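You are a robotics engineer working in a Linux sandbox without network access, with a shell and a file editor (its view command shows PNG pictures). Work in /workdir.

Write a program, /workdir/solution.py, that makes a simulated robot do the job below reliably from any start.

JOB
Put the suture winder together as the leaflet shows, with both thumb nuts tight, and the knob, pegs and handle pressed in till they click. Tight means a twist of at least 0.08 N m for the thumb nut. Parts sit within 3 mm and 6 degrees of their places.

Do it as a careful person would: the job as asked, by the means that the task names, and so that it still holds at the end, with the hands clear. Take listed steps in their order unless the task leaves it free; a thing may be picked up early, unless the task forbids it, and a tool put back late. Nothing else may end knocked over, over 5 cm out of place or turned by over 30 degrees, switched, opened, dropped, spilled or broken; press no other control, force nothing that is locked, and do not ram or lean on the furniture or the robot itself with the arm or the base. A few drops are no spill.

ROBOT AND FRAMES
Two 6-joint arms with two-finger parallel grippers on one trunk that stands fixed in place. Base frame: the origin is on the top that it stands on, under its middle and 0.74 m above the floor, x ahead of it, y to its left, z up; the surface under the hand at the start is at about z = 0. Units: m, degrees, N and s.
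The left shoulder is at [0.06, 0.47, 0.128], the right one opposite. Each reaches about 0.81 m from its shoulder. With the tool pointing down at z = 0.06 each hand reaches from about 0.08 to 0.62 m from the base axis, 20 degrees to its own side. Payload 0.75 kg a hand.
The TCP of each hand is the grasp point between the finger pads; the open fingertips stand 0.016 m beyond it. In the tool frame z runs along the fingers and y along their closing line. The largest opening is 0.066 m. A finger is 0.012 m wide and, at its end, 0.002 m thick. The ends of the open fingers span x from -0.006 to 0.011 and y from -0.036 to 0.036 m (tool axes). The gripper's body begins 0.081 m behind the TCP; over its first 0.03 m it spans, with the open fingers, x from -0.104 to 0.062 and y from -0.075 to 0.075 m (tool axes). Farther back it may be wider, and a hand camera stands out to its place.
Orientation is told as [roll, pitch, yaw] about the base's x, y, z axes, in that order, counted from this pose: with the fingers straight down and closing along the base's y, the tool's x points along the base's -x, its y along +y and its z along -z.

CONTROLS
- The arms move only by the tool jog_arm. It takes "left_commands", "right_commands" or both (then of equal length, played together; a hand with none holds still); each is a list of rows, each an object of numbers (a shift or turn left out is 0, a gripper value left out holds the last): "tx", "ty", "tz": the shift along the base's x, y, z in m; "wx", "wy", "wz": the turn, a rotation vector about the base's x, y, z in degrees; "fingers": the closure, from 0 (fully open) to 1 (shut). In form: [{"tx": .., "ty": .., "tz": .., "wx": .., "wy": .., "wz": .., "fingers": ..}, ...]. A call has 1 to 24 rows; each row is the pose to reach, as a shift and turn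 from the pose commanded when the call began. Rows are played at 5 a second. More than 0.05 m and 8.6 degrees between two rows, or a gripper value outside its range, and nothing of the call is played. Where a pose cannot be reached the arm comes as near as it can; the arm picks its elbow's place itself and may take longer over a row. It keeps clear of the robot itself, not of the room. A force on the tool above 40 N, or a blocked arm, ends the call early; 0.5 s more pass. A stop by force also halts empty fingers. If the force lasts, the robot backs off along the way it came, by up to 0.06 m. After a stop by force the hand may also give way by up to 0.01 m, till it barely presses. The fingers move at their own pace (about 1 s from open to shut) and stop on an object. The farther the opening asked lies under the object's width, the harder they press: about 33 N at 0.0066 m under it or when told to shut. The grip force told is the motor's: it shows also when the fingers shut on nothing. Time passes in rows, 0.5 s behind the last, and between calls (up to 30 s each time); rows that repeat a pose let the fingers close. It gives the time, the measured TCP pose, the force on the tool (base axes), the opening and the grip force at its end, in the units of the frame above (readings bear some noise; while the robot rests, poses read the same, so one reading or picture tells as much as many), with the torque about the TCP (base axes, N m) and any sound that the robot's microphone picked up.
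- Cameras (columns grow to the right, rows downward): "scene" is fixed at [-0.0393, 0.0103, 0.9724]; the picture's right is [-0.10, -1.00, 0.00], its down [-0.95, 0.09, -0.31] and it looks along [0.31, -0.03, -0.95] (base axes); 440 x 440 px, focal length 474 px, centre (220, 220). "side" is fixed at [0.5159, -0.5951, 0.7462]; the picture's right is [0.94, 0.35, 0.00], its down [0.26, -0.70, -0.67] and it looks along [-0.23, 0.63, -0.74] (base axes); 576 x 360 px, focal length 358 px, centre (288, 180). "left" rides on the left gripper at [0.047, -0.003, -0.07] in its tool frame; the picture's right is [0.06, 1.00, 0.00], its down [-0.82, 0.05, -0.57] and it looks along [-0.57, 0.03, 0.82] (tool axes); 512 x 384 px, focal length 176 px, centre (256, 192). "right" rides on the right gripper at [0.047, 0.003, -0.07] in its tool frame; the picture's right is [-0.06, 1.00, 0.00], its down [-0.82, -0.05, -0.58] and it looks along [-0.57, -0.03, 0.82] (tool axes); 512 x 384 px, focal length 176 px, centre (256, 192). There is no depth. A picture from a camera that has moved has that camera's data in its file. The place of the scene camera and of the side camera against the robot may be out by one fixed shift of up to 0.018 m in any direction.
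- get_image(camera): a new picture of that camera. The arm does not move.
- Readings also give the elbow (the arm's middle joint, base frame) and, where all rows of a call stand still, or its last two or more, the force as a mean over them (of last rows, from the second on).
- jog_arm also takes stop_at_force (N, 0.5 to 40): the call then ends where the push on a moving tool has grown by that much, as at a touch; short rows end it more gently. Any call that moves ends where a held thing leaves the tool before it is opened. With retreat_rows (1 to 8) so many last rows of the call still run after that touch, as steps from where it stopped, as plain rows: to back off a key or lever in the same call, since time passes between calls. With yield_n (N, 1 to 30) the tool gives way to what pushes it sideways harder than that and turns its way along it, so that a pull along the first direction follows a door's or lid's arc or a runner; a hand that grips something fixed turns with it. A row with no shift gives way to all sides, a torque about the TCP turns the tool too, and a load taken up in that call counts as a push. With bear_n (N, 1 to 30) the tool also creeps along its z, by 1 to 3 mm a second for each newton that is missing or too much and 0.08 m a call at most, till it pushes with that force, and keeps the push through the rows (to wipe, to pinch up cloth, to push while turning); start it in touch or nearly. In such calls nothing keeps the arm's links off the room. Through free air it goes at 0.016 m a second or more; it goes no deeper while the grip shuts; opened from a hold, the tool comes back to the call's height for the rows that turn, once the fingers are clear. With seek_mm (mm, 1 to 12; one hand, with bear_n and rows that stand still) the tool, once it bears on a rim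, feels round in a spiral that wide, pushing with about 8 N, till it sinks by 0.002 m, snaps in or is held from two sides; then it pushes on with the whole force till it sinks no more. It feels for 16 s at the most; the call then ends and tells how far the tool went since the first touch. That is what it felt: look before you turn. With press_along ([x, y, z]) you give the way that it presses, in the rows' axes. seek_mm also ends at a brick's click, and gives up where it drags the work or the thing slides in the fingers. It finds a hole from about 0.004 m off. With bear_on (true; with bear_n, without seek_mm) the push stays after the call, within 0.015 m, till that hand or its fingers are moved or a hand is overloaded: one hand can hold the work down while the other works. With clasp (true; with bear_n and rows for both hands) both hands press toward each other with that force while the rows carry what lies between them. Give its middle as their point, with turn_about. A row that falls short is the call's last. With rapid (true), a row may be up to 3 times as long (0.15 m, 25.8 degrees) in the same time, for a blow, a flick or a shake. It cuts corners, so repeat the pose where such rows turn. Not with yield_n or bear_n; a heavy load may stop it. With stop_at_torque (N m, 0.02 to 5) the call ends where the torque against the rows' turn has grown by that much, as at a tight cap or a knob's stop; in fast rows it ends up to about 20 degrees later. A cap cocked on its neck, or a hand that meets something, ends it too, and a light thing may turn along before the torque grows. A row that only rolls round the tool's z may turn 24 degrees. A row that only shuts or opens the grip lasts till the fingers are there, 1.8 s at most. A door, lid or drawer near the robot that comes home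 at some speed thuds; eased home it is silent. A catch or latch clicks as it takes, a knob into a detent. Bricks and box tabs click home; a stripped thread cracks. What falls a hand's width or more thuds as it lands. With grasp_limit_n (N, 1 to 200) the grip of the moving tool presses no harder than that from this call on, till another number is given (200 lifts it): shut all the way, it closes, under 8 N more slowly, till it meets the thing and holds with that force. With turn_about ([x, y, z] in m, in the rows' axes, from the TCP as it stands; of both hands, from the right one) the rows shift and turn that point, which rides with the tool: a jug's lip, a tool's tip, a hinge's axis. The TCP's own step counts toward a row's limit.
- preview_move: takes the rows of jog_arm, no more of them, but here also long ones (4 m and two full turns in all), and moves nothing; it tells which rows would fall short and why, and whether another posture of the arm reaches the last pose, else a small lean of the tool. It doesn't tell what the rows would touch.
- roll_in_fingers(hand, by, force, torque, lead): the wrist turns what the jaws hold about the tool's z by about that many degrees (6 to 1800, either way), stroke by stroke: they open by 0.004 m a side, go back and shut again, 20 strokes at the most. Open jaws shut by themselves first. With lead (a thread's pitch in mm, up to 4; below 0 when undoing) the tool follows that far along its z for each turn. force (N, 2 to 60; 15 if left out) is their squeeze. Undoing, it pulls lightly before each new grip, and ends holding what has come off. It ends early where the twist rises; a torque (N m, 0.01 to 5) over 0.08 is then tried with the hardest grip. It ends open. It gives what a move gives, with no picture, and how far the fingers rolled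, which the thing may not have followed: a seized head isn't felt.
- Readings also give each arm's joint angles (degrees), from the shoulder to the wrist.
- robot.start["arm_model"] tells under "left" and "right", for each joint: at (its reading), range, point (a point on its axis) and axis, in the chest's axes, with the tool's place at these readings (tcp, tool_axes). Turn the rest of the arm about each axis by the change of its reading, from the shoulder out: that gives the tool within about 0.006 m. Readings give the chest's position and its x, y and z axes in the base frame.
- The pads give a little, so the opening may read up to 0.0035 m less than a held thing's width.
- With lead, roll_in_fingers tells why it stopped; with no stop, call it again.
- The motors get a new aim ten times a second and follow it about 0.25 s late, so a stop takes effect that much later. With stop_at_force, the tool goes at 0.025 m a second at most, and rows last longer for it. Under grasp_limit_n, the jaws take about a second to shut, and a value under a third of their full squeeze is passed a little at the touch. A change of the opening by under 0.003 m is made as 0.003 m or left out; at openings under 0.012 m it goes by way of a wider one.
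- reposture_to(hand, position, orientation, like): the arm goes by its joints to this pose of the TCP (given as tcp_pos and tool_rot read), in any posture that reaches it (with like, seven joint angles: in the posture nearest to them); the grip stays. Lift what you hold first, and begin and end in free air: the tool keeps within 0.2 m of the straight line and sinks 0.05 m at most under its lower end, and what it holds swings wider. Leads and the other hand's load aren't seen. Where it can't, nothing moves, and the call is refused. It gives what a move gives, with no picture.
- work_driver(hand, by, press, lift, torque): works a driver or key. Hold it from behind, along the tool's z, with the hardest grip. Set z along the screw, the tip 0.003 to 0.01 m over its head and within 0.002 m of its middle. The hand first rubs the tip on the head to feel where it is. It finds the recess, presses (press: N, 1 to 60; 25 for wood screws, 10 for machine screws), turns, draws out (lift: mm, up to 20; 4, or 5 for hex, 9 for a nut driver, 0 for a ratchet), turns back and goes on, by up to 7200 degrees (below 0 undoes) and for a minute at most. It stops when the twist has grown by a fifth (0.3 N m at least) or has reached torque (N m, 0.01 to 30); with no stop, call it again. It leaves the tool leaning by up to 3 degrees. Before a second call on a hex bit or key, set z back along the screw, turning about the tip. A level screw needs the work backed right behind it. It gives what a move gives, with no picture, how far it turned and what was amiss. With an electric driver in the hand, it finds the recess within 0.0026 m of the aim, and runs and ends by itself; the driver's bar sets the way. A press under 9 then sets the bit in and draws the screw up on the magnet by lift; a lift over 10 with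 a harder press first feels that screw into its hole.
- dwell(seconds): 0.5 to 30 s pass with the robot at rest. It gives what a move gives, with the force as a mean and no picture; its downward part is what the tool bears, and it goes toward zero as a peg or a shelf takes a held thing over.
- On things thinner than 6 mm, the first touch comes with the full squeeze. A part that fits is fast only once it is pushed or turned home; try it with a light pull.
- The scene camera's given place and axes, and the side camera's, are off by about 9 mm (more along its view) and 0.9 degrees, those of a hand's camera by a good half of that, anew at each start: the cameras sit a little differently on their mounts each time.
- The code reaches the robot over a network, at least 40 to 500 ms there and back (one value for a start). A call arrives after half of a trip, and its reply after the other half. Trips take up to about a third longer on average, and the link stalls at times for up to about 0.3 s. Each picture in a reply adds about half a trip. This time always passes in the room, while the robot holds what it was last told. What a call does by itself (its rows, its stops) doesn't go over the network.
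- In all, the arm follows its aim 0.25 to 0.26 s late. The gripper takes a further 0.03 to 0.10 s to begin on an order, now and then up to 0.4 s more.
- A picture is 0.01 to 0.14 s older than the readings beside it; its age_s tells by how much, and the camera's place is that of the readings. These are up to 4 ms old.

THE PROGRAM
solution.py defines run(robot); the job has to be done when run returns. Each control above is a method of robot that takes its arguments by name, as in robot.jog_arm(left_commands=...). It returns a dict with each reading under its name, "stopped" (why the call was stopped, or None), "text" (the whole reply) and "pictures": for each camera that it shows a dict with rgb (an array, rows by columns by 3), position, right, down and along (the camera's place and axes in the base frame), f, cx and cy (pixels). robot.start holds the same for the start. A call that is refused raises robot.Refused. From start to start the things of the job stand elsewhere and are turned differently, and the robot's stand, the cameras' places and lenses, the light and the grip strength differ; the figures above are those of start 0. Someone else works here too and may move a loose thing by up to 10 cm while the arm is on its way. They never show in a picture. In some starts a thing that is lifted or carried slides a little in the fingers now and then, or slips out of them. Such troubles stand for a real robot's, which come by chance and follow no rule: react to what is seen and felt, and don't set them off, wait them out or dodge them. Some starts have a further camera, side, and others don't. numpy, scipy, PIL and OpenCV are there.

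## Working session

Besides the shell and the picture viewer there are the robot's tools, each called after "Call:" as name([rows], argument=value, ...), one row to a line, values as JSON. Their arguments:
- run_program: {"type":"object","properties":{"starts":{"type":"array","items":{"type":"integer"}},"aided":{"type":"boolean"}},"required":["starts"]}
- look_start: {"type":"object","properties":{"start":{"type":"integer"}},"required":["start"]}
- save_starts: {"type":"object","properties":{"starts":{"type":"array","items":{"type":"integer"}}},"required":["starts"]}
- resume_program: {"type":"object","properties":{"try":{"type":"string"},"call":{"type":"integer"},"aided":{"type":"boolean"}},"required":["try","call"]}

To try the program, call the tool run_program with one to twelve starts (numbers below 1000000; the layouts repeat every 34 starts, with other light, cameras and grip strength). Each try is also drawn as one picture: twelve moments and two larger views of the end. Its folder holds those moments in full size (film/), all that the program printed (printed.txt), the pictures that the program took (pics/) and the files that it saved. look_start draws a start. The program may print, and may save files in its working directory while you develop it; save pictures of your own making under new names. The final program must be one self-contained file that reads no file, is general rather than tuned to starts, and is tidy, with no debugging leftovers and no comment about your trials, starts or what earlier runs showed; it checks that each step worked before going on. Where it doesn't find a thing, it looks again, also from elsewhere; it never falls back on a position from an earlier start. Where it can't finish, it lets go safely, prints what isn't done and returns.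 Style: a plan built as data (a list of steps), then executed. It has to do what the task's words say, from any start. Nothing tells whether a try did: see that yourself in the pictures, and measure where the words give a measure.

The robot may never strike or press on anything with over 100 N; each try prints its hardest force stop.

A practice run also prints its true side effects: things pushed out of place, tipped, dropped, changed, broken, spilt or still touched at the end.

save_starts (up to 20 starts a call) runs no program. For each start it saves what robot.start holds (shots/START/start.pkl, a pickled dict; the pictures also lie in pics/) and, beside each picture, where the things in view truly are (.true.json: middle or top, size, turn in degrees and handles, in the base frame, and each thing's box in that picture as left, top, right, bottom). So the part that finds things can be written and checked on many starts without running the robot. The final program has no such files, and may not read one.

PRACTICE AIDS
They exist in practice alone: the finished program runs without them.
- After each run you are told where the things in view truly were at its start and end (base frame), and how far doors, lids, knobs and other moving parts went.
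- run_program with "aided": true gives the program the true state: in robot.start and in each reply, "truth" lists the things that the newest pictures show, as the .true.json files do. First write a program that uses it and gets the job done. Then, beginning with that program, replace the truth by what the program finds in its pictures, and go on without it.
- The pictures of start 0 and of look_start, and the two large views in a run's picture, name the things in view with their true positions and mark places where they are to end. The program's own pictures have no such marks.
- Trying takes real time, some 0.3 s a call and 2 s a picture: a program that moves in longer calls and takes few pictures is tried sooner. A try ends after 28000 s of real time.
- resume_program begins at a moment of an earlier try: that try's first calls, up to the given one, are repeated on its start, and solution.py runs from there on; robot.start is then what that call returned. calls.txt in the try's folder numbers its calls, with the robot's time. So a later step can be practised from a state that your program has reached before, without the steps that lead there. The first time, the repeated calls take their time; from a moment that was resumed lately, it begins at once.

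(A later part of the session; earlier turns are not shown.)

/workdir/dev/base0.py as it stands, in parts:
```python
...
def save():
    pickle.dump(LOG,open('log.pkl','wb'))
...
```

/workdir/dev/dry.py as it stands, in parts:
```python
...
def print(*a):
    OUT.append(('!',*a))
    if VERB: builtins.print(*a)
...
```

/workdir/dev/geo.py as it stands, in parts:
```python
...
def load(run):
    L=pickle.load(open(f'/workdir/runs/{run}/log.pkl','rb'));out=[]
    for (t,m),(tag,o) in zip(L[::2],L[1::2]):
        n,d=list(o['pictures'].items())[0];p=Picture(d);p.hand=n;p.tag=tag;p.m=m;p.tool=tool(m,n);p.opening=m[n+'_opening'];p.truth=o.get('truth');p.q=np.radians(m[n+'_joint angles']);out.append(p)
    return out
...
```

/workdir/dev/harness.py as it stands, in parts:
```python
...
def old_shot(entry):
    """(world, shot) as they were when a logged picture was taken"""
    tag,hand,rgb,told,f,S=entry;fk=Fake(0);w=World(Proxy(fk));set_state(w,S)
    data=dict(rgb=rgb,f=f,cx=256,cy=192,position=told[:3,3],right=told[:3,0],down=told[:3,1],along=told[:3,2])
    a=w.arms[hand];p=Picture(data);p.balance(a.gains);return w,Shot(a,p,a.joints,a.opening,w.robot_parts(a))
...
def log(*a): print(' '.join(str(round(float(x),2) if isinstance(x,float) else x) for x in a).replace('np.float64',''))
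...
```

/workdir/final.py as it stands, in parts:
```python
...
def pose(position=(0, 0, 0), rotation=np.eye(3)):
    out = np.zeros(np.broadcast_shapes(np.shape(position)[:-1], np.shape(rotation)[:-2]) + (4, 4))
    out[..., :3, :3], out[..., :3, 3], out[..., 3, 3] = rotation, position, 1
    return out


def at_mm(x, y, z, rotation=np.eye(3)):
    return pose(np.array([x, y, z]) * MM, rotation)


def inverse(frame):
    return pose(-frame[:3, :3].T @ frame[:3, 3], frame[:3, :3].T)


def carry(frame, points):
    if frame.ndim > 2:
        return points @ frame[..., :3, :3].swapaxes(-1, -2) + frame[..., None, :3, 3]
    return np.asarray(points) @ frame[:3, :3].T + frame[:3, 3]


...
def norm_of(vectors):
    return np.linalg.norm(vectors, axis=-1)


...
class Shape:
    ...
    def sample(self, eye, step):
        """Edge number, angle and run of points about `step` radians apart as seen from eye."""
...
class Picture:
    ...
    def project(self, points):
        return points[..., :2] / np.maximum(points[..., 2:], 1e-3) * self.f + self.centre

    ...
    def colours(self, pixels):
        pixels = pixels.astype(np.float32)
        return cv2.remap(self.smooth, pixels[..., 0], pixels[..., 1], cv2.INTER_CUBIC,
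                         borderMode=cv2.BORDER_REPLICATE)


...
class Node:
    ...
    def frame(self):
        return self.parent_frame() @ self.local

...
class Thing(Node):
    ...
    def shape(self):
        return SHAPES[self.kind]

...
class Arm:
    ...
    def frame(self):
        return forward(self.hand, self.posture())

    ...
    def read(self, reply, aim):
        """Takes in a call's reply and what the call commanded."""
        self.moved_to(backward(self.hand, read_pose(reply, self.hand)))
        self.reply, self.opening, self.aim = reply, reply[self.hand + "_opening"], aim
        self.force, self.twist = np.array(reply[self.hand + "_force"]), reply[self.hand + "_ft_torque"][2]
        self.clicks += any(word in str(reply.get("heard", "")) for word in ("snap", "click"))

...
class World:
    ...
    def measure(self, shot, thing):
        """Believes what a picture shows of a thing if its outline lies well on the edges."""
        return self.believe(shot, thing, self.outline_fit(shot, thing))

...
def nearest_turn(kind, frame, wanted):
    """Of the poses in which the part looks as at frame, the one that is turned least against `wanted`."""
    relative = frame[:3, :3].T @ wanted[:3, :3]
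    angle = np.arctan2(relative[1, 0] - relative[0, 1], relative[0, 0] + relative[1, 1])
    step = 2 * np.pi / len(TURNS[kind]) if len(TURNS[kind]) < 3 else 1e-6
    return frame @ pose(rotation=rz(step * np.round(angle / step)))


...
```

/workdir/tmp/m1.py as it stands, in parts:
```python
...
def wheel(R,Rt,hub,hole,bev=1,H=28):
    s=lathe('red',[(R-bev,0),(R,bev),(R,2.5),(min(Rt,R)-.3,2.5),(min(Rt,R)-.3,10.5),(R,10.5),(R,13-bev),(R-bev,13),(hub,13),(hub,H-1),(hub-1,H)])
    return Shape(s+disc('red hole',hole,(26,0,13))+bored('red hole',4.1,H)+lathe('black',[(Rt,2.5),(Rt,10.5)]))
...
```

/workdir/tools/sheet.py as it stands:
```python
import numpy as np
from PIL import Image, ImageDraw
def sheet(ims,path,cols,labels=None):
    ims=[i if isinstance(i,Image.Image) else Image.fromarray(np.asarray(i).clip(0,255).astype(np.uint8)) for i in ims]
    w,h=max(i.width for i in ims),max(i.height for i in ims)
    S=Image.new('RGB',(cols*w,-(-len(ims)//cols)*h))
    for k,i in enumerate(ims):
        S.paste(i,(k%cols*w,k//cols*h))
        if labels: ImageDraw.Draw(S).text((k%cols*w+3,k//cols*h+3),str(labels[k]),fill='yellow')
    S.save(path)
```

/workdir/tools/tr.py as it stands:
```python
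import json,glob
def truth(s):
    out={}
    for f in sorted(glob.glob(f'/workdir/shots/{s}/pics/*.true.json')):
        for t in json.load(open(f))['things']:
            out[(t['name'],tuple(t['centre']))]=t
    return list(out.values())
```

Call:
run_program(starts=[12,13,14,15,16,17,18,19,20,21,22,23], aided=true)

```text
start 12: the program ran to its end; ended at 1722 s after 932 calls; force stops 0; side effects: none; picture: runs/058_start12/film.png
truly, at the start (base frame, m): winder base middle [0.422, 0.057, 0.04], turned 90.0 degrees; yellow line reel middle [0.444, 0.34, 0.055], turned -61.0 degrees; reel axle middle [0.36, 0.381, 0.022], turned 179.0 degrees; guide roller middle [0.195, 0.094, 0.01], turned -179.0 degrees; winding wheel middle [0.455, -0.18, 0.014], turned 104.0 degrees; crank wheel middle [0.5, -0.339, 0.014], turned 76.0 degrees; axle knob middle [0.348, 0.307, 0.022], turned 170.0 degrees; thumb nut middle [0.111, -0.16, 0.006], turned -12.0 degrees; thumb nut middle [0.218, -0.157, 0.006], turned 162.0 degrees; winding peg middle [0.329, -0.144, 0.038], turned -89.0 degrees; winding peg middle [0.329, -0.189, 0.038], turned -89.0 degrees; crank handle middle [0.273, 0.002, 0.008], turned -26.0 degrees; peg block middle [0.329, -0.189, 0.009], turned -89.0 degrees; spool rest middle [0.404, 0.347, 0.017], turned -100.0 degrees; leaflet middle [0.63, 0.036, 0.133], turned -89.0 degrees
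truly, at the end (base frame, m): winder base middle [0.422, 0.057, 0.04], turned 90.0 degrees; yellow line reel middle [0.396, -0.029, 0.061], turned 0.0 degrees; reel axle middle [0.396, -0.031, 0.066], turned 180.0 degrees; guide roller middle [0.479, -0.032, 0.062], turned 149.0 degrees; winding wheel middle [0.457, 0.087, 0.032], turned -91.0 degrees; crank wheel middle [0.411, 0.15, 0.032], turned 89.0 degrees; axle knob middle [0.396, -0.002, 0.066], turned 180.0 degrees; thumb nut middle [0.41, 0.149, 0.053], turned 155.0 degrees; thumb nut middle [0.457, 0.087, 0.053], turned 154.0 degrees; winding peg middle [0.456, 0.059, 0.053], turned -24.0 degrees; winding peg middle [0.457, 0.116, 0.052], turned -93.0 degrees; crank handle middle [0.411, 0.175, 0.043], turned 68.0 degrees; spool rest middle [0.404, 0.347, 0.017], turned -100.0 degrees; peg block middle [0.328, -0.187, 0.009], turned -89.0 degrees
Mishap with the second nut: the second nut slipped out of the left hand.
Mishap with the second nut: its thread doesn't catch.
Mishap with the second nut: the second nut slipped out of the left hand.
Mishap with the second nut: its thread doesn't catch.
calls 932 shots 175 real 1047 cpu 126

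start 13: the program ran to its end; ended at 1092 s after 631 calls; force stops 0; side effects: none; picture: runs/058_start13/film.png
truly, at the start (base frame, m): winder base middle [0.401, -0.034, 0.04], turned -95.0 degrees; yellow line reel middle [0.284, 0.228, 0.055], turned -68.0 degrees; reel axle middle [0.206, 0.279, 0.022], turned 172.0 degrees; guide roller middle [0.202, -0.005, 0.01], turned 128.0 degrees; winding wheel middle [0.501, -0.289, 0.014], turned -165.0 degrees; crank wheel middle [0.507, -0.448, 0.014], turned 87.0 degrees; axle knob middle [0.185, 0.207, 0.022], turned 163.0 degrees; thumb nut middle [0.107, -0.248, 0.006], turned 133.0 degrees; thumb nut middle [0.423, -0.324, 0.006], turned -100.0 degrees; winding peg middle [0.317, -0.247, 0.038], turned -86.0 degrees; winding peg middle [0.32, -0.292, 0.038], turned -86.0 degrees; crank handle middle [0.237, -0.143, 0.008], turned 66.0 degrees; peg block middle [0.32, -0.292, 0.009], turned -86.0 degrees; spool rest middle [0.246, 0.24, 0.017], turned -107.0 degrees; leaflet middle [0.625, -0.003, 0.133], turned -89.0 degrees
truly, at the end (base frame, m): winder base middle [0.401, -0.034, 0.04], turned -95.0 degrees; yellow line reel middle [0.435, 0.05, 0.061], turned -6.0 degrees; reel axle middle [0.434, 0.051, 0.066], turned -6.0 degrees; guide roller middle [0.352, 0.059, 0.062], turned 123.0 degrees; winding wheel middle [0.363, -0.061, 0.032], turned -96.0 degrees; crank wheel middle [0.404, -0.128, 0.032], turned -93.0 degrees; axle knob middle [0.431, 0.022, 0.066], turned 174.0 degrees; thumb nut middle [0.363, -0.061, 0.053], turned -28.0 degrees; thumb nut middle [0.404, -0.127, 0.053], turned 136.0 degrees; winding peg middle [0.366, -0.032, 0.052], turned -40.0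 degrees; winding peg middle [0.36, -0.09, 0.053], turned 112.0 degrees; crank handle middle [0.403, -0.153, 0.043], turned -81.0 degrees; peg block middle [0.317, -0.293, 0.009], turned -87.0 degrees; spool rest middle [0.246, 0.24, 0.017], turned -106.0 degrees
Mishap with the knob: the fingers didn't shut squarely on the knob.
The fault: askew handle 6
The fault: askew second peg -6
calls 631 shots 146 real 698 cpu 60

start 14: the program ran to its end; ended at 1093 s after 607 calls; force stops 0; side effects: none; picture: runs/058_start14/film.png
truly, at the start (base frame, m): winder base middle [0.283, -0.052, 0.04], turned 7.0 degrees; yellow line reel middle [0.419, 0.21, 0.055], turned -75.0 degrees; reel axle middle [0.348, 0.27, 0.022], turned 165.0 degrees; guide roller middle [0.396, 0.369, 0.01], turned 175.0 degrees; winding wheel middle [0.426, -0.246, 0.014], turned -106.0 degrees; crank wheel middle [0.129, -0.267, 0.014], turned 12.0 degrees; axle knob middle [0.318, 0.202, 0.022], turned 156.0 degrees; thumb nut middle [0.315, -0.191, 0.006], turned -142.0 degrees; winding peg middle [0.313, -0.258, 0.038], turned -90.0 degrees; winding peg middle [0.312, -0.303, 0.038], turned -90.0 degrees; crank handle middle [0.19, -0.386, 0.008], turned -75.0 degrees; spool rest middle [0.383, 0.227, 0.017], turned -114.0 degrees; leaflet middle [0.62, -0.018, 0.133], turned -90.0 degrees; peg block middle [0.312, -0.303, 0.009], turned -90.0 degrees
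truly, at the end (base frame, m): winder base middle [0.283, -0.052, 0.04], turned 7.0 degrees; yellow line reel middle [0.195, -0.037, 0.061], turned -83.0 degrees; reel axle middle [0.192, -0.038, 0.066], turned 97.0 degrees; guide roller middle [0.203, -0.121, 0.062], turned -79.0 degrees; winding wheel middle [0.317, -0.084, 0.032], turned 13.0 degrees; crank wheel middle [0.374, -0.03, 0.032], turned 5.0 degrees; axle knob middle [0.221, -0.035, 0.066], turned -83.0 degrees; thumb nut middle [0.317, -0.083, 0.053], turned -159.0 degrees; thumb nut middle [0.374, -0.03, 0.053], turned 29.0 degrees; winding peg middle [0.345, -0.077, 0.052], turned -141.0 degrees; winding peg middle [0.289, -0.09, 0.052], turned -147.0 degrees; crank handle middle [0.398, -0.028, 0.043], turned -83.0 degrees; peg block middle [0.312, -0.305, 0.009], turned -90.0 degrees; spool rest middle [0.382, 0.227, 0.017], turned -114.0 degrees
The fault: askew handle -4
The fault: askew second peg 6
calls 607 shots 130 real 715 cpu 92

start 15: the program ran to its end; ended at 1183 s after 658 calls; force stops 1, the hardest at 40 N; side effects: none; picture: runs/058_start15/film.png
truly, at the start (base frame, m): winder base middle [0.356, 0.032, 0.04], turned 165.0 degrees; yellow line reel middle [0.46, 0.31, 0.055], turned -47.0 degrees; reel axle middle [0.369, 0.329, 0.022], turned -167.0 degrees; guide roller middle [0.141, -0.029, 0.01], turned -57.0 degrees; winding wheel middle [0.544, -0.322, 0.014], turned -28.0 degrees; crank wheel middle [0.433, -0.361, 0.014], turned 97.0 degrees; axle knob middle [0.375, 0.255, 0.022], turned -176.0 degrees; thumb nut middle [0.355, -0.423, 0.006], turned 173.0 degrees; thumb nut middle [0.123, -0.143, 0.006], turned 160.0 degrees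; winding peg middle [0.36, -0.136, 0.038], turned -115.0 degrees; winding peg middle [0.341, -0.176, 0.038], turned -115.0 degrees; crank handle middle [0.453, -0.225, 0.008], turned 149.0 degrees; peg block middle [0.341, -0.176, 0.009], turned -115.0 degrees; spool rest middle [0.42, 0.307, 0.017], turned -86.0 degrees; leaflet middle [0.632, -0.015, 0.133], turned -90.0 degrees
truly, at the end (base frame, m): winder base middle [0.356, 0.032, 0.04], turned 165.0 degrees; yellow line reel middle [0.433, -0.014, 0.061], turned -105.0 degrees; reel axle middle [0.435, -0.015, 0.066], turned 75.0 degrees; guide roller middle [0.456, 0.065, 0.062], turned 7.0 degrees; winding wheel middle [0.336, 0.074, 0.032], turned -16.0 degrees; crank wheel middle [0.264, 0.045, 0.032], turned 167.0 degrees; axle knob middle [0.406, -0.007, 0.066], turned -105.0 degrees; thumb nut middle [0.336, 0.074, 0.053], turned -71.0 degrees; thumb nut middle [0.264, 0.045, 0.053], turned -170.0 degrees; winding peg middle [0.364, 0.066, 0.053], turned -161.0 degrees; winding peg middle [0.309, 0.082, 0.052], turned 149.0 degrees; crank handle middle [0.239, 0.051, 0.043], turned -151.0 degrees; spool rest middle [0.42, 0.307, 0.017], turned -86.0 degrees; peg block middle [0.342, -0.176, 0.009], turned -116.0 degrees
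Mishap with the winding wheel: the winding wheel sticks.
calls 658 shots 133 real 753 cpu 81

start 16: the program ran to its end; ended at 1159 s after 616 calls; force stops 0; side effects: none; picture: runs/058_start16/film.png
truly, at the start (base frame, m): winder base middle [0.271, -0.015, 0.04], turned -90.0 degrees; yellow line reel middle [0.359, 0.275, 0.055], turned -51.0 degrees; reel axle middle [0.269, 0.3, 0.022], turned -171.0 degrees; guide roller middle [0.172, 0.261, 0.01], turned 95.0 degrees; winding wheel middle [0.07, -0.104, 0.014], turned -175.0 degrees; crank wheel middle [0.056, -0.322, 0.014], turned -30.0 degrees; axle knob middle [0.271, 0.226, 0.022], turned 180.0 degrees; thumb nut middle [0.388, -0.064, 0.006], turned -44.0 degrees; thumb nut middle [0.307, -0.273, 0.006], turned 8.0 degrees; winding peg middle [0.207, -0.271, 0.038], turned -70.0 degrees; winding peg middle [0.222, -0.313, 0.038], turned -70.0 degrees; crank handle middle [0.514, -0.352, 0.008], turned -51.0 degrees; leaflet middle [0.523, -0.018, 0.133], turned -90.0 degrees; spool rest middle [0.319, 0.275, 0.017], turned -90.0 degrees; peg block middle [0.222, -0.313, 0.009], turned -70.0 degrees
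truly, at the end (base frame, m): winder base middle [0.271, -0.015, 0.04], turned -90.0 degrees; yellow line reel middle [0.295, 0.071, 0.061], turned 180.0 degrees; reel axle middle [0.296, 0.073, 0.066], turned 180.0 degrees; guide roller middle [0.213, 0.072, 0.062], turned -14.0 degrees; winding wheel middle [0.236, -0.045, 0.032], turned -90.0 degrees; crank wheel middle [0.282, -0.107, 0.032], turned -91.0 degrees; axle knob middle [0.296, 0.044, 0.066], turned 180.0 degrees; thumb nut middle [0.283, -0.107, 0.053], turned -152.0 degrees; thumb nut middle [0.236, -0.045, 0.053], turned -1.0 degrees; winding peg middle [0.235, -0.016, 0.053], turned 22.0 degrees; winding peg middle [0.237, -0.074, 0.052], turned -159.0 degrees; crank handle middle [0.282, -0.132, 0.043], turned -77.0 degrees; peg block middle [0.221, -0.313, 0.009], turned -69.0 degrees; spool rest middle [0.319, 0.275, 0.017], turned -90.0 degrees
The fault: askew handle 6
The fault: askew second peg -9
calls 616 shots 143 real 712 cpu 67

start 17: the program ran to its end; ended at 1149 s after 620 calls; force stops 0; side effects: none; picture: runs/058_start17/film.png
truly, at the start (base frame, m): winder base middle [0.263, -0.04, 0.04], turned 7.0 degrees; yellow line reel middle [0.367, 0.22, 0.055], turned -47.0 degrees; reel axle middle [0.275, 0.239, 0.022], turned -167.0 degrees; guide roller middle [0.446, -0.038, 0.01], turned 171.0 degrees; winding wheel middle [0.391, -0.205, 0.014], turned -166.0 degrees; crank wheel middle [0.077, -0.253, 0.014], turned 20.0 degrees; axle knob middle [0.282, 0.165, 0.022], turned -176.0 degrees; thumb nut middle [0.341, -0.293, 0.006], turned -90.0 degrees; thumb nut middle [0.198, -0.234, 0.006], turned -140.0 degrees; winding peg middle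 [0.262, -0.263, 0.038], turned -93.0 degrees; winding peg middle [0.26, -0.308, 0.038], turned -93.0 degrees; crank handle middle [0.537, -0.283, 0.008], turned -37.0 degrees; peg block middle [0.26, -0.308, 0.009], turned -93.0 degrees; spool rest middle [0.327, 0.217, 0.017], turned -86.0 degrees; leaflet middle [0.582, -0.015, 0.133], turned -90.0 degrees
truly, at the end (base frame, m): winder base middle [0.263, -0.04, 0.04], turned 7.0 degrees; yellow line reel middle [0.173, -0.025, 0.061], turned 97.0 degrees; reel axle middle [0.171, -0.026, 0.066], turned 97.0 degrees; guide roller middle [0.183, -0.108, 0.062], turned -91.0 degrees; winding wheel middle [0.297, -0.07, 0.032], turned -1.0 degrees; crank wheel middle [0.353, -0.016, 0.032], turned 5.0 degrees; axle knob middle [0.2, -0.023, 0.066], turned -83.0 degrees; thumb nut middle [0.297, -0.071, 0.053], turned 140.0 degrees; thumb nut middle [0.353, -0.016, 0.053], turned -79.0 degrees; winding peg middle [0.326, -0.071, 0.052], turned -163.0 degrees; winding peg middle [0.268, -0.07, 0.052], turned -176.0 degrees; crank handle middle [0.378, -0.014, 0.043], turned -78.0 degrees; peg block middle [0.26, -0.308, 0.009], turned -93.0 degrees; spool rest middle [0.327, 0.217, 0.017], turned -86.0 degrees
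The fault: askew handle 6
The fault: askew second peg -9
calls 620 shots 139 real 699 cpu 62

start 18: the program ran to its end; ended at 1134 s after 575 calls; force stops 0; side effects: none; picture: runs/058_start18/film.png
truly, at the start (base frame, m): winder base middle [0.403, 0.019, 0.04], turned -90.0 degrees; yellow line reel middle [0.438, 0.305, 0.055], turned -57.0 degrees; reel axle middle [0.35, 0.339, 0.022], turned -177.0 degrees; guide roller middle [0.259, -0.154, 0.01], turned 6.0 degrees; winding wheel middle [0.54, -0.347, 0.014], turned 87.0 degrees; crank wheel middle [0.048, -0.129, 0.014], turned -96.0 degrees; axle knob middle [0.345, 0.265, 0.022], turned 174.0 degrees; thumb nut middle [0.318, -0.174, 0.006], turned 31.0 degrees; thumb nut middle [0.406, -0.392, 0.006], turned -11.0 degrees; winding peg middle [0.341, -0.273, 0.038], turned -106.0 degrees; winding peg middle [0.329, -0.317, 0.038], turned -106.0 degrees; crank handle middle [0.455, -0.258, 0.008], turned -108.0 degrees; spool rest middle [0.398, 0.309, 0.017], turned -95.0 degrees; peg block middle [0.329, -0.317, 0.009], turned -106.0 degrees; leaflet middle [0.621, -0.035, 0.133], turned -92.0 degrees
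truly, at the end (base frame, m): winder base middle [0.403, 0.019, 0.04], turned -90.0 degrees; yellow line reel middle [0.429, 0.105, 0.061], turned -1.0 degrees; reel axle middle [0.428, 0.107, 0.066], turned 0.0 degrees; guide roller middle [0.345, 0.107, 0.062], turned 106.0 degrees; winding wheel middle [0.367, -0.011, 0.032], turned 91.0 degrees; crank wheel middle [0.414, -0.073, 0.032], turned -91.0 degrees; axle knob middle [0.428, 0.077, 0.066], turned 0.0 degrees; thumb nut middle [0.414, -0.074, 0.053], turned -67.0 degrees; thumb nut middle [0.368, -0.011, 0.053], turned -82.0 degrees; winding peg middle [0.368, -0.039, 0.053], turned 150.0 degrees; winding peg middle [0.367, 0.018, 0.053], turned -132.0 degrees; crank handle middle [0.414, -0.098, 0.043], turned -86.0 degrees; peg block middle [0.327, -0.319, 0.009], turned -106.0 degrees; spool rest middle [0.399, 0.308, 0.017], turned -96.0 degrees
calls 575 shots 135 real 686 cpu 65

start 19: the program ran to its end; ended at 1010 s after 614 calls; force stops 0; side effects: none; picture: runs/058_start19/film.png
truly, at the start (base frame, m): winder base middle [0.32, 0.013, 0.04], turned -104.0 degrees; yellow line reel middle [0.383, 0.295, 0.055], turned -64.0 degrees; reel axle middle [0.301, 0.339, 0.022], turned 176.0 degrees; guide roller middle [0.154, 0.215, 0.01], turned 11.0 degrees; winding wheel middle [0.432, -0.294, 0.014], turned -7.0 degrees; crank wheel middle [0.401, -0.46, 0.014], turned -119.0 degrees; axle knob middle [0.286, 0.266, 0.022], turned 167.0 degrees; thumb nut middle [0.17, -0.253, 0.006], turned -34.0 degrees; thumb nut middle [0.16, -0.329, 0.006], turned -109.0 degrees; winding peg middle [0.317, -0.224, 0.038], turned -88.0 degrees; winding peg middle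 [0.318, -0.269, 0.038], turned -88.0 degrees; crank handle middle [0.632, -0.266, 0.008], turned 34.0 degrees; leaflet middle [0.6, -0.007, 0.133], turned -80.0 degrees; peg block middle [0.318, -0.269, 0.009], turned -88.0 degrees; spool rest middle [0.344, 0.304, 0.017], turned -103.0 degrees
truly, at the end (base frame, m): winder base middle [0.32, 0.013, 0.04], turned -104.0 degrees; yellow line reel middle [0.366, 0.091, 0.061], turned -14.0 degrees; reel axle middle [0.366, 0.094, 0.066], turned -14.0 degrees; guide roller middle [0.285, 0.112, 0.062], turned -83.0 degrees; winding wheel middle [0.279, -0.007, 0.032], turned 76.0 degrees; crank wheel middle [0.31, -0.079, 0.032], turned -103.0 degrees; axle knob middle [0.359, 0.065, 0.066], turned 166.0 degrees; thumb nut middle [0.279, -0.008, 0.053], turned -19.0 degrees; thumb nut middle [0.31, -0.079, 0.053], turned 8.0 degrees; winding peg middle [0.286, 0.022, 0.053], turned -40.0 degrees; winding peg middle [0.272, -0.035, 0.052], turned -95.0 degrees; crank handle middle [0.305, -0.104, 0.043], turned -34.0 degrees; spool rest middle [0.344, 0.304, 0.017], turned -103.0 degrees; peg block middle [0.316, -0.269, 0.009], turned -88.0 degrees
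The fault: askew handle 6
The fault: askew second peg -6
calls 614 shots 142 real 679 cpu 89

start 20: the program ran to its end; ended at 1073 s after 607 calls; force stops 0; side effects: none; picture: runs/058_start20/film.png
truly, at the start (base frame, m): winder base middle [0.222, -0.046, 0.04], turned -160.0 degrees; yellow line reel middle [0.284, 0.272, 0.055], turned -35.0 degrees; reel axle middle [0.19, 0.273, 0.022], turned -155.0 degrees; guide roller middle [0.324, 0.118, 0.01], turned 125.0 degrees; winding wheel middle [0.437, -0.251, 0.014], turned -31.0 degrees; crank wheel middle [0.545, -0.408, 0.014], turned 48.0 degrees; axle knob middle [0.212, 0.201, 0.022], turned -164.0 degrees; thumb nut middle [0.194, -0.351, 0.006], turned 121.0 degrees; thumb nut middle [0.411, -0.341, 0.006], turned 152.0 degrees; winding peg middle [0.328, -0.269, 0.038], turned -88.0 degrees; winding peg middle [0.33, -0.314, 0.038], turned -88.0 degrees; crank handle middle [0.548, -0.267, 0.008], turned -76.0 degrees; spool rest middle [0.245, 0.262, 0.017], turned -74.0 degrees; peg block middle [0.33, -0.314, 0.009], turned -88.0 degrees; leaflet middle [0.625, -0.011, 0.133], turned -88.0 degrees
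truly, at the end (base frame, m): winder base middle [0.222, -0.046, 0.04], turned -160.0 degrees; yellow line reel middle [0.312, -0.04, 0.061], turned 109.0 degrees; reel axle middle [0.314, -0.04, 0.066], turned -70.0 degrees; guide roller middle [0.286, 0.038, 0.062], turned 65.0 degrees; winding wheel middle [0.183, -0.023, 0.032], turned 20.0 degrees; crank wheel middle [0.139, -0.088, 0.032], turned -162.0 degrees; axle knob middle [0.286, -0.05, 0.066], turned -70.0 degrees; thumb nut middle [0.182, -0.023, 0.053], turned 26.0 degrees; thumb nut middle [0.139, -0.088, 0.053], turned 143.0 degrees; winding peg middle [0.156, -0.033, 0.052], turned -125.0 degrees; winding peg middle [0.21, -0.013, 0.052], turned 8.0 degrees; crank handle middle [0.115, -0.096, 0.043], turned -150.0 degrees; peg block middle [0.33, -0.315, 0.009], turned -88.0 degrees; spool rest middle [0.245, 0.262, 0.017], turned -74.0 degrees
The fault: askew handle -6
The fault: askew second peg 9
calls 607 shots 135 real 706 cpu 63

start 21: the program ran to its end; ended at 1105 s after 627 calls; force stops 0; side effects: none; picture: runs/058_start21/film.png
truly, at the start (base frame, m): winder base middle [0.368, 0.005, 0.04], turned -93.0 degrees; yellow line reel middle [0.361, 0.275, 0.055], turned -68.0 degrees; reel axle middle [0.282, 0.326, 0.022], turned 172.0 degrees; guide roller middle [0.105, 0.059, 0.01], turned 71.0 degrees; winding wheel middle [0.14, -0.232, 0.014], turned -41.0 degrees; crank wheel middle [0.392, -0.304, 0.014], turned 96.0 degrees; axle knob middle [0.262, 0.254, 0.022], turned 163.0 degrees; thumb nut middle [0.193, 0.12, 0.006], turned 113.0 degrees; thumb nut middle [0.216, 0.027, 0.006], turned -87.0 degrees; winding peg middle [0.287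, -0.194, 0.038], turned -101.0 degrees; winding peg middle [0.278, -0.238, 0.038], turned -101.0 degrees; crank handle middle [0.259, -0.422, 0.008], turned -123.0 degrees; peg block middle [0.278, -0.238, 0.009], turned -101.0 degrees; spool rest middle [0.323, 0.286, 0.017], turned -107.0 degrees; leaflet middle [0.575, 0.007, 0.133], turned -89.0 degrees
truly, at the end (base frame, m): winder base middle [0.368, 0.005, 0.04], turned -93.0 degrees; yellow line reel middle [0.397, 0.091, 0.061], turned 177.0 degrees; reel axle middle [0.398, 0.092, 0.066], turned 177.0 degrees; guide roller middle [0.314, 0.096, 0.062], turned -73.0 degrees; winding wheel middle [0.332, -0.023, 0.032], turned 87.0 degrees; crank wheel middle [0.376, -0.087, 0.032], turned -92.0 degrees; axle knob middle [0.396, 0.063, 0.066], turned 177.0 degrees; thumb nut middle [0.332, -0.023, 0.053], turned 5.0 degrees; thumb nut middle [0.376, -0.088, 0.053], turned 169.0 degrees; winding peg middle [0.334, 0.007, 0.053], turned 126.0 degrees; winding peg middle [0.331, -0.052, 0.052], turned 111.0 degrees; crank handle middle [0.375, -0.112, 0.043], turned -81.0 degrees; spool rest middle [0.324, 0.286, 0.017], turned -107.0 degrees; peg block middle [0.279, -0.24, 0.009], turned -100.0 degrees
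The fault: askew handle 4
The fault: askew second peg 6
calls 627 shots 139 real 742 cpu 95

start 22: the program ran to its end; ended at 1312 s after 652 calls; force stops 0; side effects: none; picture: runs/058_start22/film.png
truly, at the start (base frame, m): winder base middle [0.35, -0.005, 0.04], turned -82.0 degrees; yellow line reel middle [0.419, 0.325, 0.055], turned -45.0 degrees; reel axle middle [0.327, 0.342, 0.022], turned -165.0 degrees; guide roller middle [0.117, 0.148, 0.01], turned 5.0 degrees; winding wheel middle [0.393, -0.246, 0.014], turned 179.0 degrees; crank wheel middle [0.518, -0.374, 0.014], turned 141.0 degrees; axle knob middle [0.335, 0.268, 0.022], turned -174.0 degrees; thumb nut middle [0.463, -0.203, 0.006], turned -100.0 degrees; thumb nut middle [0.331, -0.43, 0.006], turned -66.0 degrees; winding peg middle [0.251, -0.252, 0.038], turned -53.0 degrees; winding peg middle [0.278, -0.288, 0.038], turned -53.0 degrees; crank handle middle [0.153, -0.165, 0.008], turned -136.0 degrees; spool rest middle [0.379, 0.321, 0.017], turned -84.0 degrees; peg block middle [0.278, -0.288, 0.009], turned -53.0 degrees; leaflet middle [0.631, 0.027, 0.133], turned -90.0 degrees
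truly, at the end (base frame, m): winder base middle [0.35, -0.005, 0.04], turned -82.0 degrees; yellow line reel middle [0.364, 0.085, 0.061], turned 7.0 degrees; reel axle middle [0.363, 0.087, 0.066], turned 7.0 degrees; guide roller middle [0.282, 0.075, 0.062], turned -67.0 degrees; winding wheel middle [0.319, -0.039, 0.032], turned 98.0 degrees; crank wheel middle [0.374, -0.095, 0.032], turned -81.0 degrees; axle knob middle [0.367, 0.058, 0.066], turned 7.0 degrees; thumb nut middle [0.319, -0.039, 0.053], turned -82.0 degrees; thumb nut middle [0.374, -0.095, 0.053], turned -132.0 degrees; winding peg middle [0.323, -0.068, 0.052], turned 7.0 degrees; winding peg middle [0.315, -0.01, 0.052], turned 99.0 degrees; crank handle middle [0.378, -0.12, 0.043], turned -68.0 degrees; peg block middle [0.278, -0.289, 0.009], turned -53.0 degrees; spool rest middle [0.379, 0.321, 0.017], turned -84.0 degrees
Mishap with the first nut: the first nut isn't where it was seen.
The fault: askew handle 6
The fault: askew second peg 4
calls 652 shots 151 real 775 cpu 88

start 23: the program ran to its end; ended at 1369 s after 703 calls; force stops 0; side effects: none; picture: runs/058_start23/film.png
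truly, at the start (base frame, m): winder base middle [0.409, 0.019, 0.04], turned 86.0 degrees; yellow line reel middle [0.424, 0.314, 0.055], turned -53.0 degrees; reel axle middle [0.335, 0.344, 0.022], turned -173.0 degrees; guide roller middle [0.269, -0.053, 0.01], turned -43.0 degrees; winding wheel middle [0.48, -0.238, 0.014], turned -90.0 degrees; crank wheel middle [0.582, -0.308, 0.014], turned 165.0 degrees; axle knob middle [0.334, 0.269, 0.022], turned 178.0 degrees; thumb nut middle [0.323, -0.175, 0.006], turned 103.0 degrees; thumb nut middle [0.166, -0.008, 0.006], turned 70.0 degrees; winding peg middle [0.388, -0.295, 0.038], turned -116.0 degrees; winding peg middle [0.369, -0.336, 0.038], turned -116.0 degrees; crank handle middle [0.223, -0.293, 0.008], turned -9.0 degrees; spool rest middle [0.384, 0.316, 0.017], turned -92.0 degrees; peg block middle [0.369, -0.336, 0.009], turned -116.0 degrees; leaflet middle [0.634, -0.014, 0.133], turned -90.0 degrees
truly, at the end (base frame, m): winder base middle [0.409, 0.019, 0.04], turned 86.0 degrees; yellow line reel middle [0.377, -0.065, 0.061], turned -4.0 degrees; reel axle middle [0.378, -0.067, 0.066], turned 176.0 degrees; guide roller middle [0.461, -0.073, 0.062], turned -36.0 degrees; winding wheel middle [0.446, 0.047, 0.032], turned -95.0 degrees; crank wheel middle [0.404, 0.112, 0.032], turned 89.0 degrees; axle knob middle [0.38, -0.038, 0.066], turned 176.0 degrees; thumb nut middle [0.446, 0.046, 0.053], turned -64.0 degrees; thumb nut middle [0.403, 0.112, 0.053], turned -101.0 degrees; winding peg middle [0.443, 0.019, 0.053], turned 127.0 degrees; winding peg middle [0.448, 0.075, 0.053], turned -172.0 degrees; crank handle middle [0.404, 0.137, 0.043], turned 15.0 degrees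; peg block middle [0.368, -0.336, 0.009], turned -115.0 degrees; spool rest middle [0.385, 0.316, 0.017], turned -92.0 degrees
Mishap with the first nut: the first nut isn't where it was seen.
Mishap with the handle: the handle isn't where it was seen.
The fault: askew handle 4
The fault: askew second peg 9
calls 703 shots 150 real 839 cpu 88
```

```bash
cd /workdir; for s in 12 13 14 15 16 17 18 19 20 21 22 23; do echo -n "$s: "; grep "askew -\?[0-9]" runs/058_start$s/dev.txt | sed "s/ *askew//; s/('true', / t/; s/)//" | tr '\n' ';'; echo; done; for s in 14 17; do sed -n '/== straighten winding/,/== straighten crank/p' runs/058_start$s/dev.txt | cut -c1-120; done; cat dev/show.py | head -20
```

```text
12:  -1.16  t-1.0; -0.81  t-1.0;
13:  -2.79  t-5.0; 0.1  t-1.0; 6.73  t7.0; 1.99  t2.0;
14:  -0.02  t6.0; -2.3  t-2.0;
15:  0.06  t-1.0; 1.88  t2.0;
16:  -8.69  t-8.0; 2.12  t0.0; 6.75  t8.0; -1.38  t-1.0;
17:  -0.01  t-8.0; 3.47  t4.0; 3.96  t4.0; -1.79  t-2.0;
18:  1.48  t1.0; 0.33  t-1.0;
19:  -3.4  t-4.0; -0.2  t0.0; 8.77  t10.0; 0.27  t1.0;
20:  8.16  t8.0; 0.67  t0.0; -4.78  t-5.0; -1.31  t-2.0;
21:  4.44  t5.0; 0.92  t0.0; 3.33  t4.0; 0.29  t1.0;
22:  4.94  t4.0; 1.34  t0.0; 4.01  t5.0; 1.18  t1.0;
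23:  7.71  t8.0; 1.24  t-1.0; 1.91  t3.0;
== straighten winding wheel call 585 shot 124 t 1044 real 697
      base True -180.0
      winding wheel True 179.99
      first peg False 179.99
      second peg False 179.99
      base True 179.99
      winding wheel True 179.99
      first peg False 179.99
      second peg False 179.99
      base True 179.99
      winding wheel True 179.98
      first peg False 179.98
      second peg False 179.98
   askew -0.02 ('true', 6.0)
Done: straighten the winding wheel.
== straighten crank wheel call 596 shot 127 t 1065 real 705
== straighten winding wheel call 556 shot 121 t 1003 real 638
      base True 179.99
      winding wheel True 179.99
      first peg False 179.99
      second peg False 179.99
      base True 179.99
      winding wheel True 179.99
      first peg False 179.99
      second peg False 179.99
      base True 179.99
      winding wheel True 179.99
      first peg False 179.99
      second peg False 179.99
   askew -0.01 ('true', -8.0)
Done: straighten the winding wheel.
== straighten crank wheel call 564 shot 124 t 1021 real 646
# usage: show.py run 'tag:thing:half:index,...' -> tmp/a.png
exec(open('/workdir/dev/lib.py').read());exec(open('/workdir/dev/harness.py').read())
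L=pickle.load(open(f'/workdir/runs/{sys.argv[1]}/log.pkl','rb'));ims=[];lab=[];S=L['shots']
if len(sys.argv)<3: print([(i,e[0],e[1][0]) for i,e in enumerate(S)]);sys.exit()
for spec in sys.argv[2].split(','):
    i,name,half,*raw=spec.split(':');half=int(half);w,sh=old_shot(S[int(i)]);t=w.things[name];r=w.outline_fit(sh,t)
    c=sh.picture.project(carry(inverse(sh.frame()),t.middle())).astype(int).clip(half,[512-half,384-half]) if half<192 else np.array([256,192]);z=int(np.ceil(180/half))
    B=w.bodies(sh);im=draw(sh.picture,B,z,(c[0]-half,c[1]-half,c[0]+half,c[1]+half),[(SHAPES['table'],None)] if raw==['r'] else B if raw==['a'] else [(t.shape,inverse(sh.frame())@t.frame())])
    ims.append(cv2.resize(im,(360,360),interpolation=cv2.INTER_AREA));lab.append(f'{i} {name} '+(f'{r.share:.2f} {r.points}' if r else 'none'))
sheet(ims,'/workdir/tmp/a.png',min(4,len(ims)),lab)
```

```bash
cd /workdir; python3 dev/show.py 058_start14 '124:winding wheel:70:r,125:winding wheel:70:r,126:winding wheel:70:r,126:winding wheel:70:a' 2>&1 | tail -3; cp tmp/a.png tmp/b.png;  python3 dev/show.py 058_start17 '121:winding wheel:70:r,122:winding wheel:70:r,123:winding wheel:70:r,123:winding wheel:70:a' 2>&1 | tail -3; python3 -c "
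from PIL import Image
a,b=Image.open('tmp/b.png'),Image.open('tmp/a.png');W=Image.new('RGB',(a.width,a.height*2));W.paste(a,(0,0));W.paste(b,(0,a.height));W.save('tmp/a.png')"; grep -n '"peg"\|"winding wheel"\|^PEG\|def wheel' -A2 src/d_parts.py | cut -c1-170 | head -30; sed -n '/^def fit/,$p' src/c_vision.py; sed -n '/^class Fit/,/^def fit/p' src/c_vision.py
```

```text
11:PEG_CIRCLE, HANDLE_CIRCLE = 29.0, 26.0
12-
13-
--
77:def wheel_solids(paint, rim, holes, hole_radius):
78-    """A disc with the given profile of its rim, a hub, and holes."""
79-    solids = lathe(paint, rim + [(12.8, 13), (12.8, 27), (12, 28)]) + bored(paint + " hole", 4.1, 28)
--
96:    "winding wheel": wheel_solids("white", [(40, 0), (41, 1), (41, 12), (40, 13)], (-PEG_CIRCLE, PEG_CIRCLE), 3.75),
97-    "crank wheel": (wheel_solids("red", [(35, 0), (35.9, 1), (35.9, 2.5), (35, 2.5), (35, 10.5), (35.9, 10.5),
98-                                         (35.9, 12), (35, 13)], (HANDLE_CIRCLE,), 3.25)
--
101:    "peg": lathe("steel", [(2.9, 0), (3.5, 0.6), (3.5, 61.4), (2.9, 62)]),
102-    "handle": (lathe("steel", [(2.4, 0), (3, 0.6), (3, 11.5)])
103-               + lathe("black", [(5.8, 11.5), (7.6, 16), (7.6, 42.3), (5.9, 44)])),
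def fit(picture, shape, expected, covariance, others):
    """The pose near the expected one (camera axes) at which the shape's outline lies on the picture's edges."""
    values, vectors = np.linalg.eigh(covariance)
    spread = vectors * np.sqrt(values.clip(1e-14))
    guesses = np.random.default_rng(0).normal(size=(200, 6)) * np.linspace(0, 1.6, 200)[:, None]
    depth = max(norm(carry(expected, shape.middle)) - 0.5 * shape.radius, 0.06)
    blur = (norm(spread[:3]) + norm(spread[3:]) * (shape.radius + norm(shape.middle))) * picture.f / depth
    reach, step, frame = float(np.clip(1.5 * blur, 3, 30)), np.zeros(6), expected
    for attempt in range(6):
        outline = Outline(picture, shape, frame, others + [(shape, frame)], reach)
        if len(outline.points) < 8:
            return Fit(expected, np.zeros((6, 6)), np.zeros(6), 0, 0, 0)
        slopes, weights = outline.slopes(frame) @ spread, outline.weights()

        def errors_at(steps):
            gaps = ((steps - step) @ slopes.T)[..., None] - outline.found
            return np.take_along_axis(gaps, abs(gaps).argmin(-1)[..., None], -1)[..., 0]

        def costs_at(steps, scale):
            return (weights * (1 - 1 / (1 + (errors_at(steps) / scale) ** 2))).sum(1) * 0.5 + (steps ** 2).sum(1)

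        steps = guesses[np.argsort(costs_at(guesses, reach / 4))[:10]] if attempt == 0 else step[None]
        for scale in np.geomspace(max(reach / 3, 1), 0.6, 7):
            errors = errors_at(steps)
            trust = weights / (1 + (errors / scale) ** 2) ** 2
            normal = slopes.T @ (trust[..., None] * slopes) + np.eye(6)
            steps = steps - np.linalg.solve(normal, ((trust * errors) @ slopes + steps)[..., None])[..., 0]
        best = costs_at(steps, 0.7).argmin()
        errors, trust, moved = errors_at(steps)[best], trust[best], abs(slopes @ (steps[best] - step)).max()
        step = steps[best]
        frame = nudged(expected, spread @ step)
        if reach <= 3 and moved < 1.5:
            break
        reach = float(np.clip(moved / 2, 3, max(3, reach * 0.7)))
    slopes = outline.slopes(frame)
    information = slopes.T @ (trust[:, None] * slopes)
    pull = information @ spread @ step - slopes.T @ (trust * errors)
    close = abs(errors) < 0.8
    return Fit(frame, information, pull, len(errors), np.average(close, weights=outline.sharpness()), close.mean())
class Fit:
    frame: np.ndarray
    information: np.ndarray
    pull: np.ndarray
    points: int
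    share: float
    plain_share: float


def fit(picture, shape, expected, covariance, others):
```

View /workdir/tmp/a.png

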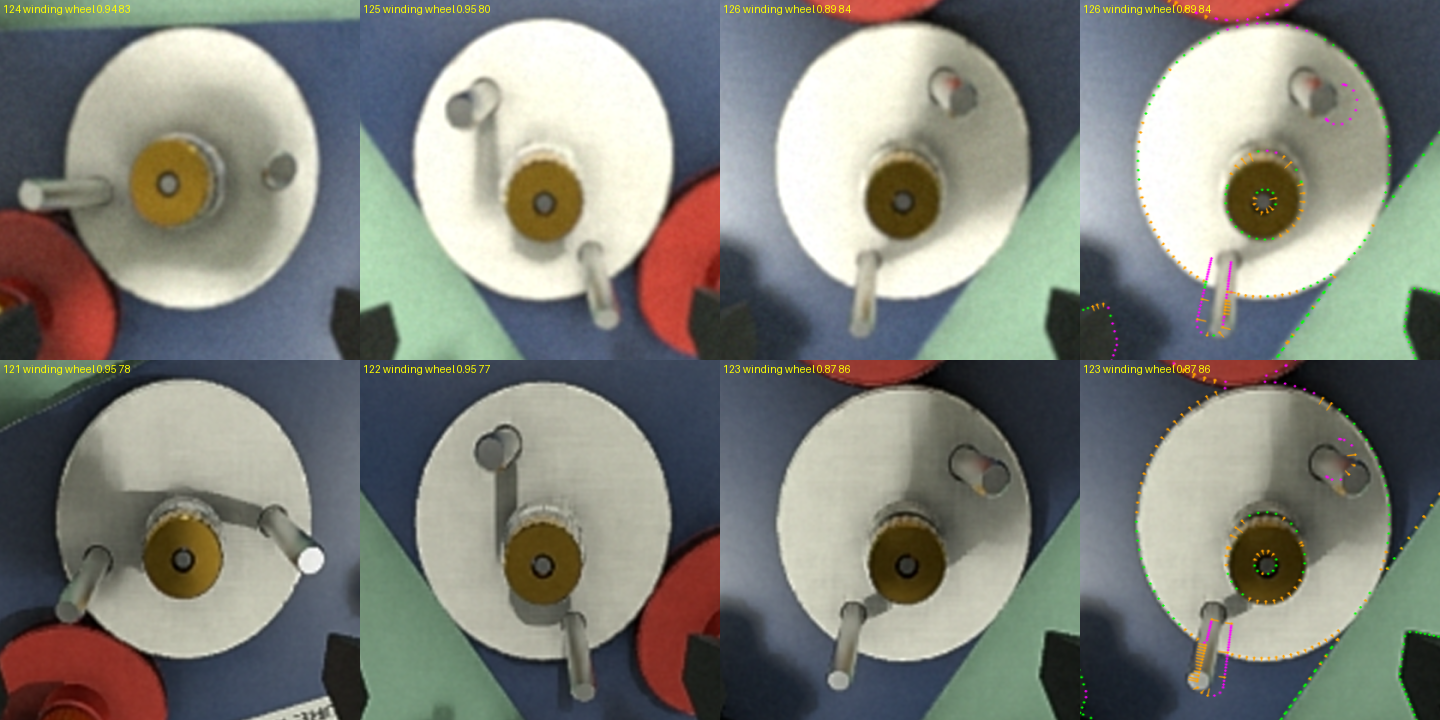

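```bash
cd /workdir; cat > dev/t_pins.py <<'EOF'
exec(open('/workdir/dev/lib.py').read());exec(open('/workdir/dev/harness.py').read())
import re
def strength(picture, shape, frame, power, mode):
    points, tangents = shape.points(*shape.sample(inverse(frame)[:3, 3], 2 / picture.f))
    keep=points[:,2]>0.0095;points,tangents=points[keep],tangents[keep]
    pixels = picture.project(carry(frame, points))
    run = picture.project(carry(frame, points + 1e-3 * tangents)) - pixels
    normals = run[:, ::-1] * [1, -1] / (norm_of(run)[:, None] + 1e-12)
    sides = picture.colours(pixels[:, None] + np.array([[-0.7], [0.7]]) * normals[:, None])
    if mode: sides=np.log(np.maximum(sides,0)+10)
    return (norm_of(sides[:, 0] - sides[:, 1]) ** power).mean()
A=np.arange(-20,20.1,.5);R={}
for s in range(12,24):
    L=pickle.load(open(f'/workdir/runs/058_start{s}/log.pkl','rb'));S=L['shots'];txt=open(f'/workdir/runs/058_start{s}/dev.txt').read()
    T=[float(x) for x in re.findall(r"askew \S+ \('true', (\S+)\)",txt)]
    idx=[i for i,e in enumerate(S) if e[0] in('winding wheel','crank wheel') and e[5]['things']['second peg'][1]=='winding wheel' and e[5]['arms'][e[1]]['rest']['opening']>.06]
    for g,t in zip(np.reshape(idx,(-1,3)),T):
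        P={k:0 for k in itertools.product((.5,1),(0,1))}
        for i in g:
            w,sh=old_shot(S[i]);wheel=w.things[S[i][0]];w.measure(sh,w.things['base']);w.measure(sh,wheel)
            pins=[x for x in w.things.values() if x.parent is wheel];want=nearest_turn(wheel.kind,w.things['base'].frame(),wheel.frame())
            seen=inverse(sh.frame())@pose(wheel.frame()[:3,3],want[:3,:3])
            for k in P: P[k]=P[k]+np.array([sum(strength(sh.picture,p.shape,seen@pose(rotation=rz(a*DEG))@at_mm(*(SEATS[p.name].frame[:3,3]/MM)),*k) for p in pins) for a in A])
        out=[]
        for k,v in P.items():
            b=v.argmax();rival=v[abs(A-A[b])>4].max();out.append('%5.1f(%.2f)'%(A[b]-t,v[b]/rival));R.setdefault((k,wheel.name),[]).append(A[b]-t)
        print(s,wheel.name[:5],t,*out)
for k,v in R.items(): print(k,np.mean(v).round(2),np.std(v).round(2),np.abs(v).max())
EOF
python3 dev/t_pins.py 2>&1 | cut -c1-150 | tail -60
```

```text
12 windi -1.0   0.0(1.15)   0.0(1.16)   0.0(1.17)   0.5(1.28)
12 crank -1.0   0.5(1.15)   0.5(1.12)   0.5(1.28)   0.5(1.22)
13 windi -5.0   1.5(1.39)   1.5(1.42)   1.0(1.76)   1.5(1.72)
13 windi -1.0   0.5(1.45)   0.5(1.45)   0.5(1.84)   0.5(1.88)
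13 crank 7.0   1.0(1.13)   1.5(1.12)   1.5(1.20)   1.5(1.21)
13 crank 2.0   1.0(1.10)   1.0(1.10)   1.0(1.15)   1.0(1.19)
14 windi 6.0   0.5(1.55)   0.5(1.59)   0.0(2.04)   0.5(2.14)
14 crank -2.0  -1.0(1.18)  -1.0(1.17)  -1.0(1.42)  -1.0(1.38)
15 windi -1.0   0.5(1.46)   0.5(1.50)   0.0(1.87)   0.0(1.86)
15 crank 2.0  -1.0(1.22)  -0.5(1.20)  -1.0(1.56)  -0.5(1.42)
16 windi -8.0   0.5(1.39)   0.5(1.36)   0.5(1.58)   0.5(1.49)
16 windi 0.0   1.5(1.45)   1.5(1.46)   2.0(1.96)   1.5(1.87)
16 crank 8.0   1.0(1.14)   1.0(1.18)   1.0(1.29)   1.0(1.38)
16 crank -1.0   0.0(1.16)   0.0(1.14)   0.0(1.28)   0.0(1.25)
17 windi -8.0   0.0(1.52)   0.0(1.56)   0.0(1.98)   0.0(2.11)
17 crank 4.0  -0.5(1.15)  -0.5(1.18)  -0.5(1.25)  -0.5(1.32)
17 crank 4.0  -0.5(1.20)  -1.0(1.21)  -0.5(1.39)  -1.0(1.44)
17 crank -2.0  -0.5(1.16)  -0.5(1.19)  -0.5(1.31)  -0.5(1.37)
18 windi 1.0   0.0(1.39)   0.0(1.45)   0.0(1.61)   0.5(1.46)
18 crank -1.0   1.0(1.15)   1.0(1.21)   1.0(1.23)   1.0(1.40)
19 windi -4.0   0.0(1.32)   0.0(1.36)   0.0(1.46)   0.0(1.57)
19 windi 0.0   0.0(1.48)  -1.0(1.45)   0.0(1.85)  -1.0(1.86)
19 crank 10.0   0.0(1.19)   0.5(1.15)   0.5(1.26)   0.5(1.25)
19 crank 1.0   0.0(1.15)   0.0(1.17)  -1.5(1.23)  -1.0(1.30)
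20 windi 8.0   0.5(1.61)   0.5(1.64)   0.5(2.23)   1.0(2.39)
20 windi 0.0   0.5(1.48)   0.5(1.54)   0.5(1.80)   0.5(1.99)
20 crank -5.0  -1.0(1.12)  -0.5(1.13)  -0.5(1.28)  -0.5(1.26)
20 crank -2.0   0.0(1.11)   0.0(1.09)   0.5(1.26)   0.5(1.23)
21 windi 5.0   0.5(1.41)   0.5(1.48)   0.0(1.67)   0.0(1.96)
21 windi 0.0   0.0(1.42)   0.0(1.46)   0.0(1.83)   0.0(1.98)
21 crank 4.0   0.5(1.13)   0.5(1.12)   0.5(1.20)   0.5(1.23)
21 crank 1.0   0.0(1.10)   0.5(1.10)   0.0(1.12)   0.5(1.13)
22 windi 4.0   0.5(1.16)   0.5(1.21)   0.5(1.13)   0.5(1.32)
22 windi 0.0   1.5(1.35)   1.5(1.40)   1.5(1.47)   1.5(1.68)
22 crank 5.0   0.5(1.13)   0.5(1.18)   0.5(1.21)   0.5(1.34)
22 crank 1.0   1.5(1.16)   1.5(1.17)   1.5(1.26)   1.5(1.34)
23 windi 8.0  -1.0(1.32)  -1.0(1.32)  -1.0(1.60)  -1.0(1.60)
23 windi -1.0  -0.5(1.31)  -1.0(1.29)  -0.5(1.55)  -1.0(1.49)
23 crank 3.0   1.0(1.10)   1.5(1.05)   1.0(1.19)   1.5(1.10)
((0.5, 0), 'winding wheel') 0.37 0.62 1.5
((0.5, 1), 'winding wheel') 0.29 0.73 1.5
((1, 0), 'winding wheel') 0.29 0.66 2.0
((1, 1), 'winding wheel') 0.32 0.75 1.5
((0.5, 0), 'crank wheel') 0.18 0.75 1.5
((0.5, 1), 'crank wheel') 0.3 0.78 1.5
((1, 0), 'crank wheel') 0.2 0.84 1.5
((1, 1), 'crank wheel') 0.28 0.83 1.5
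```

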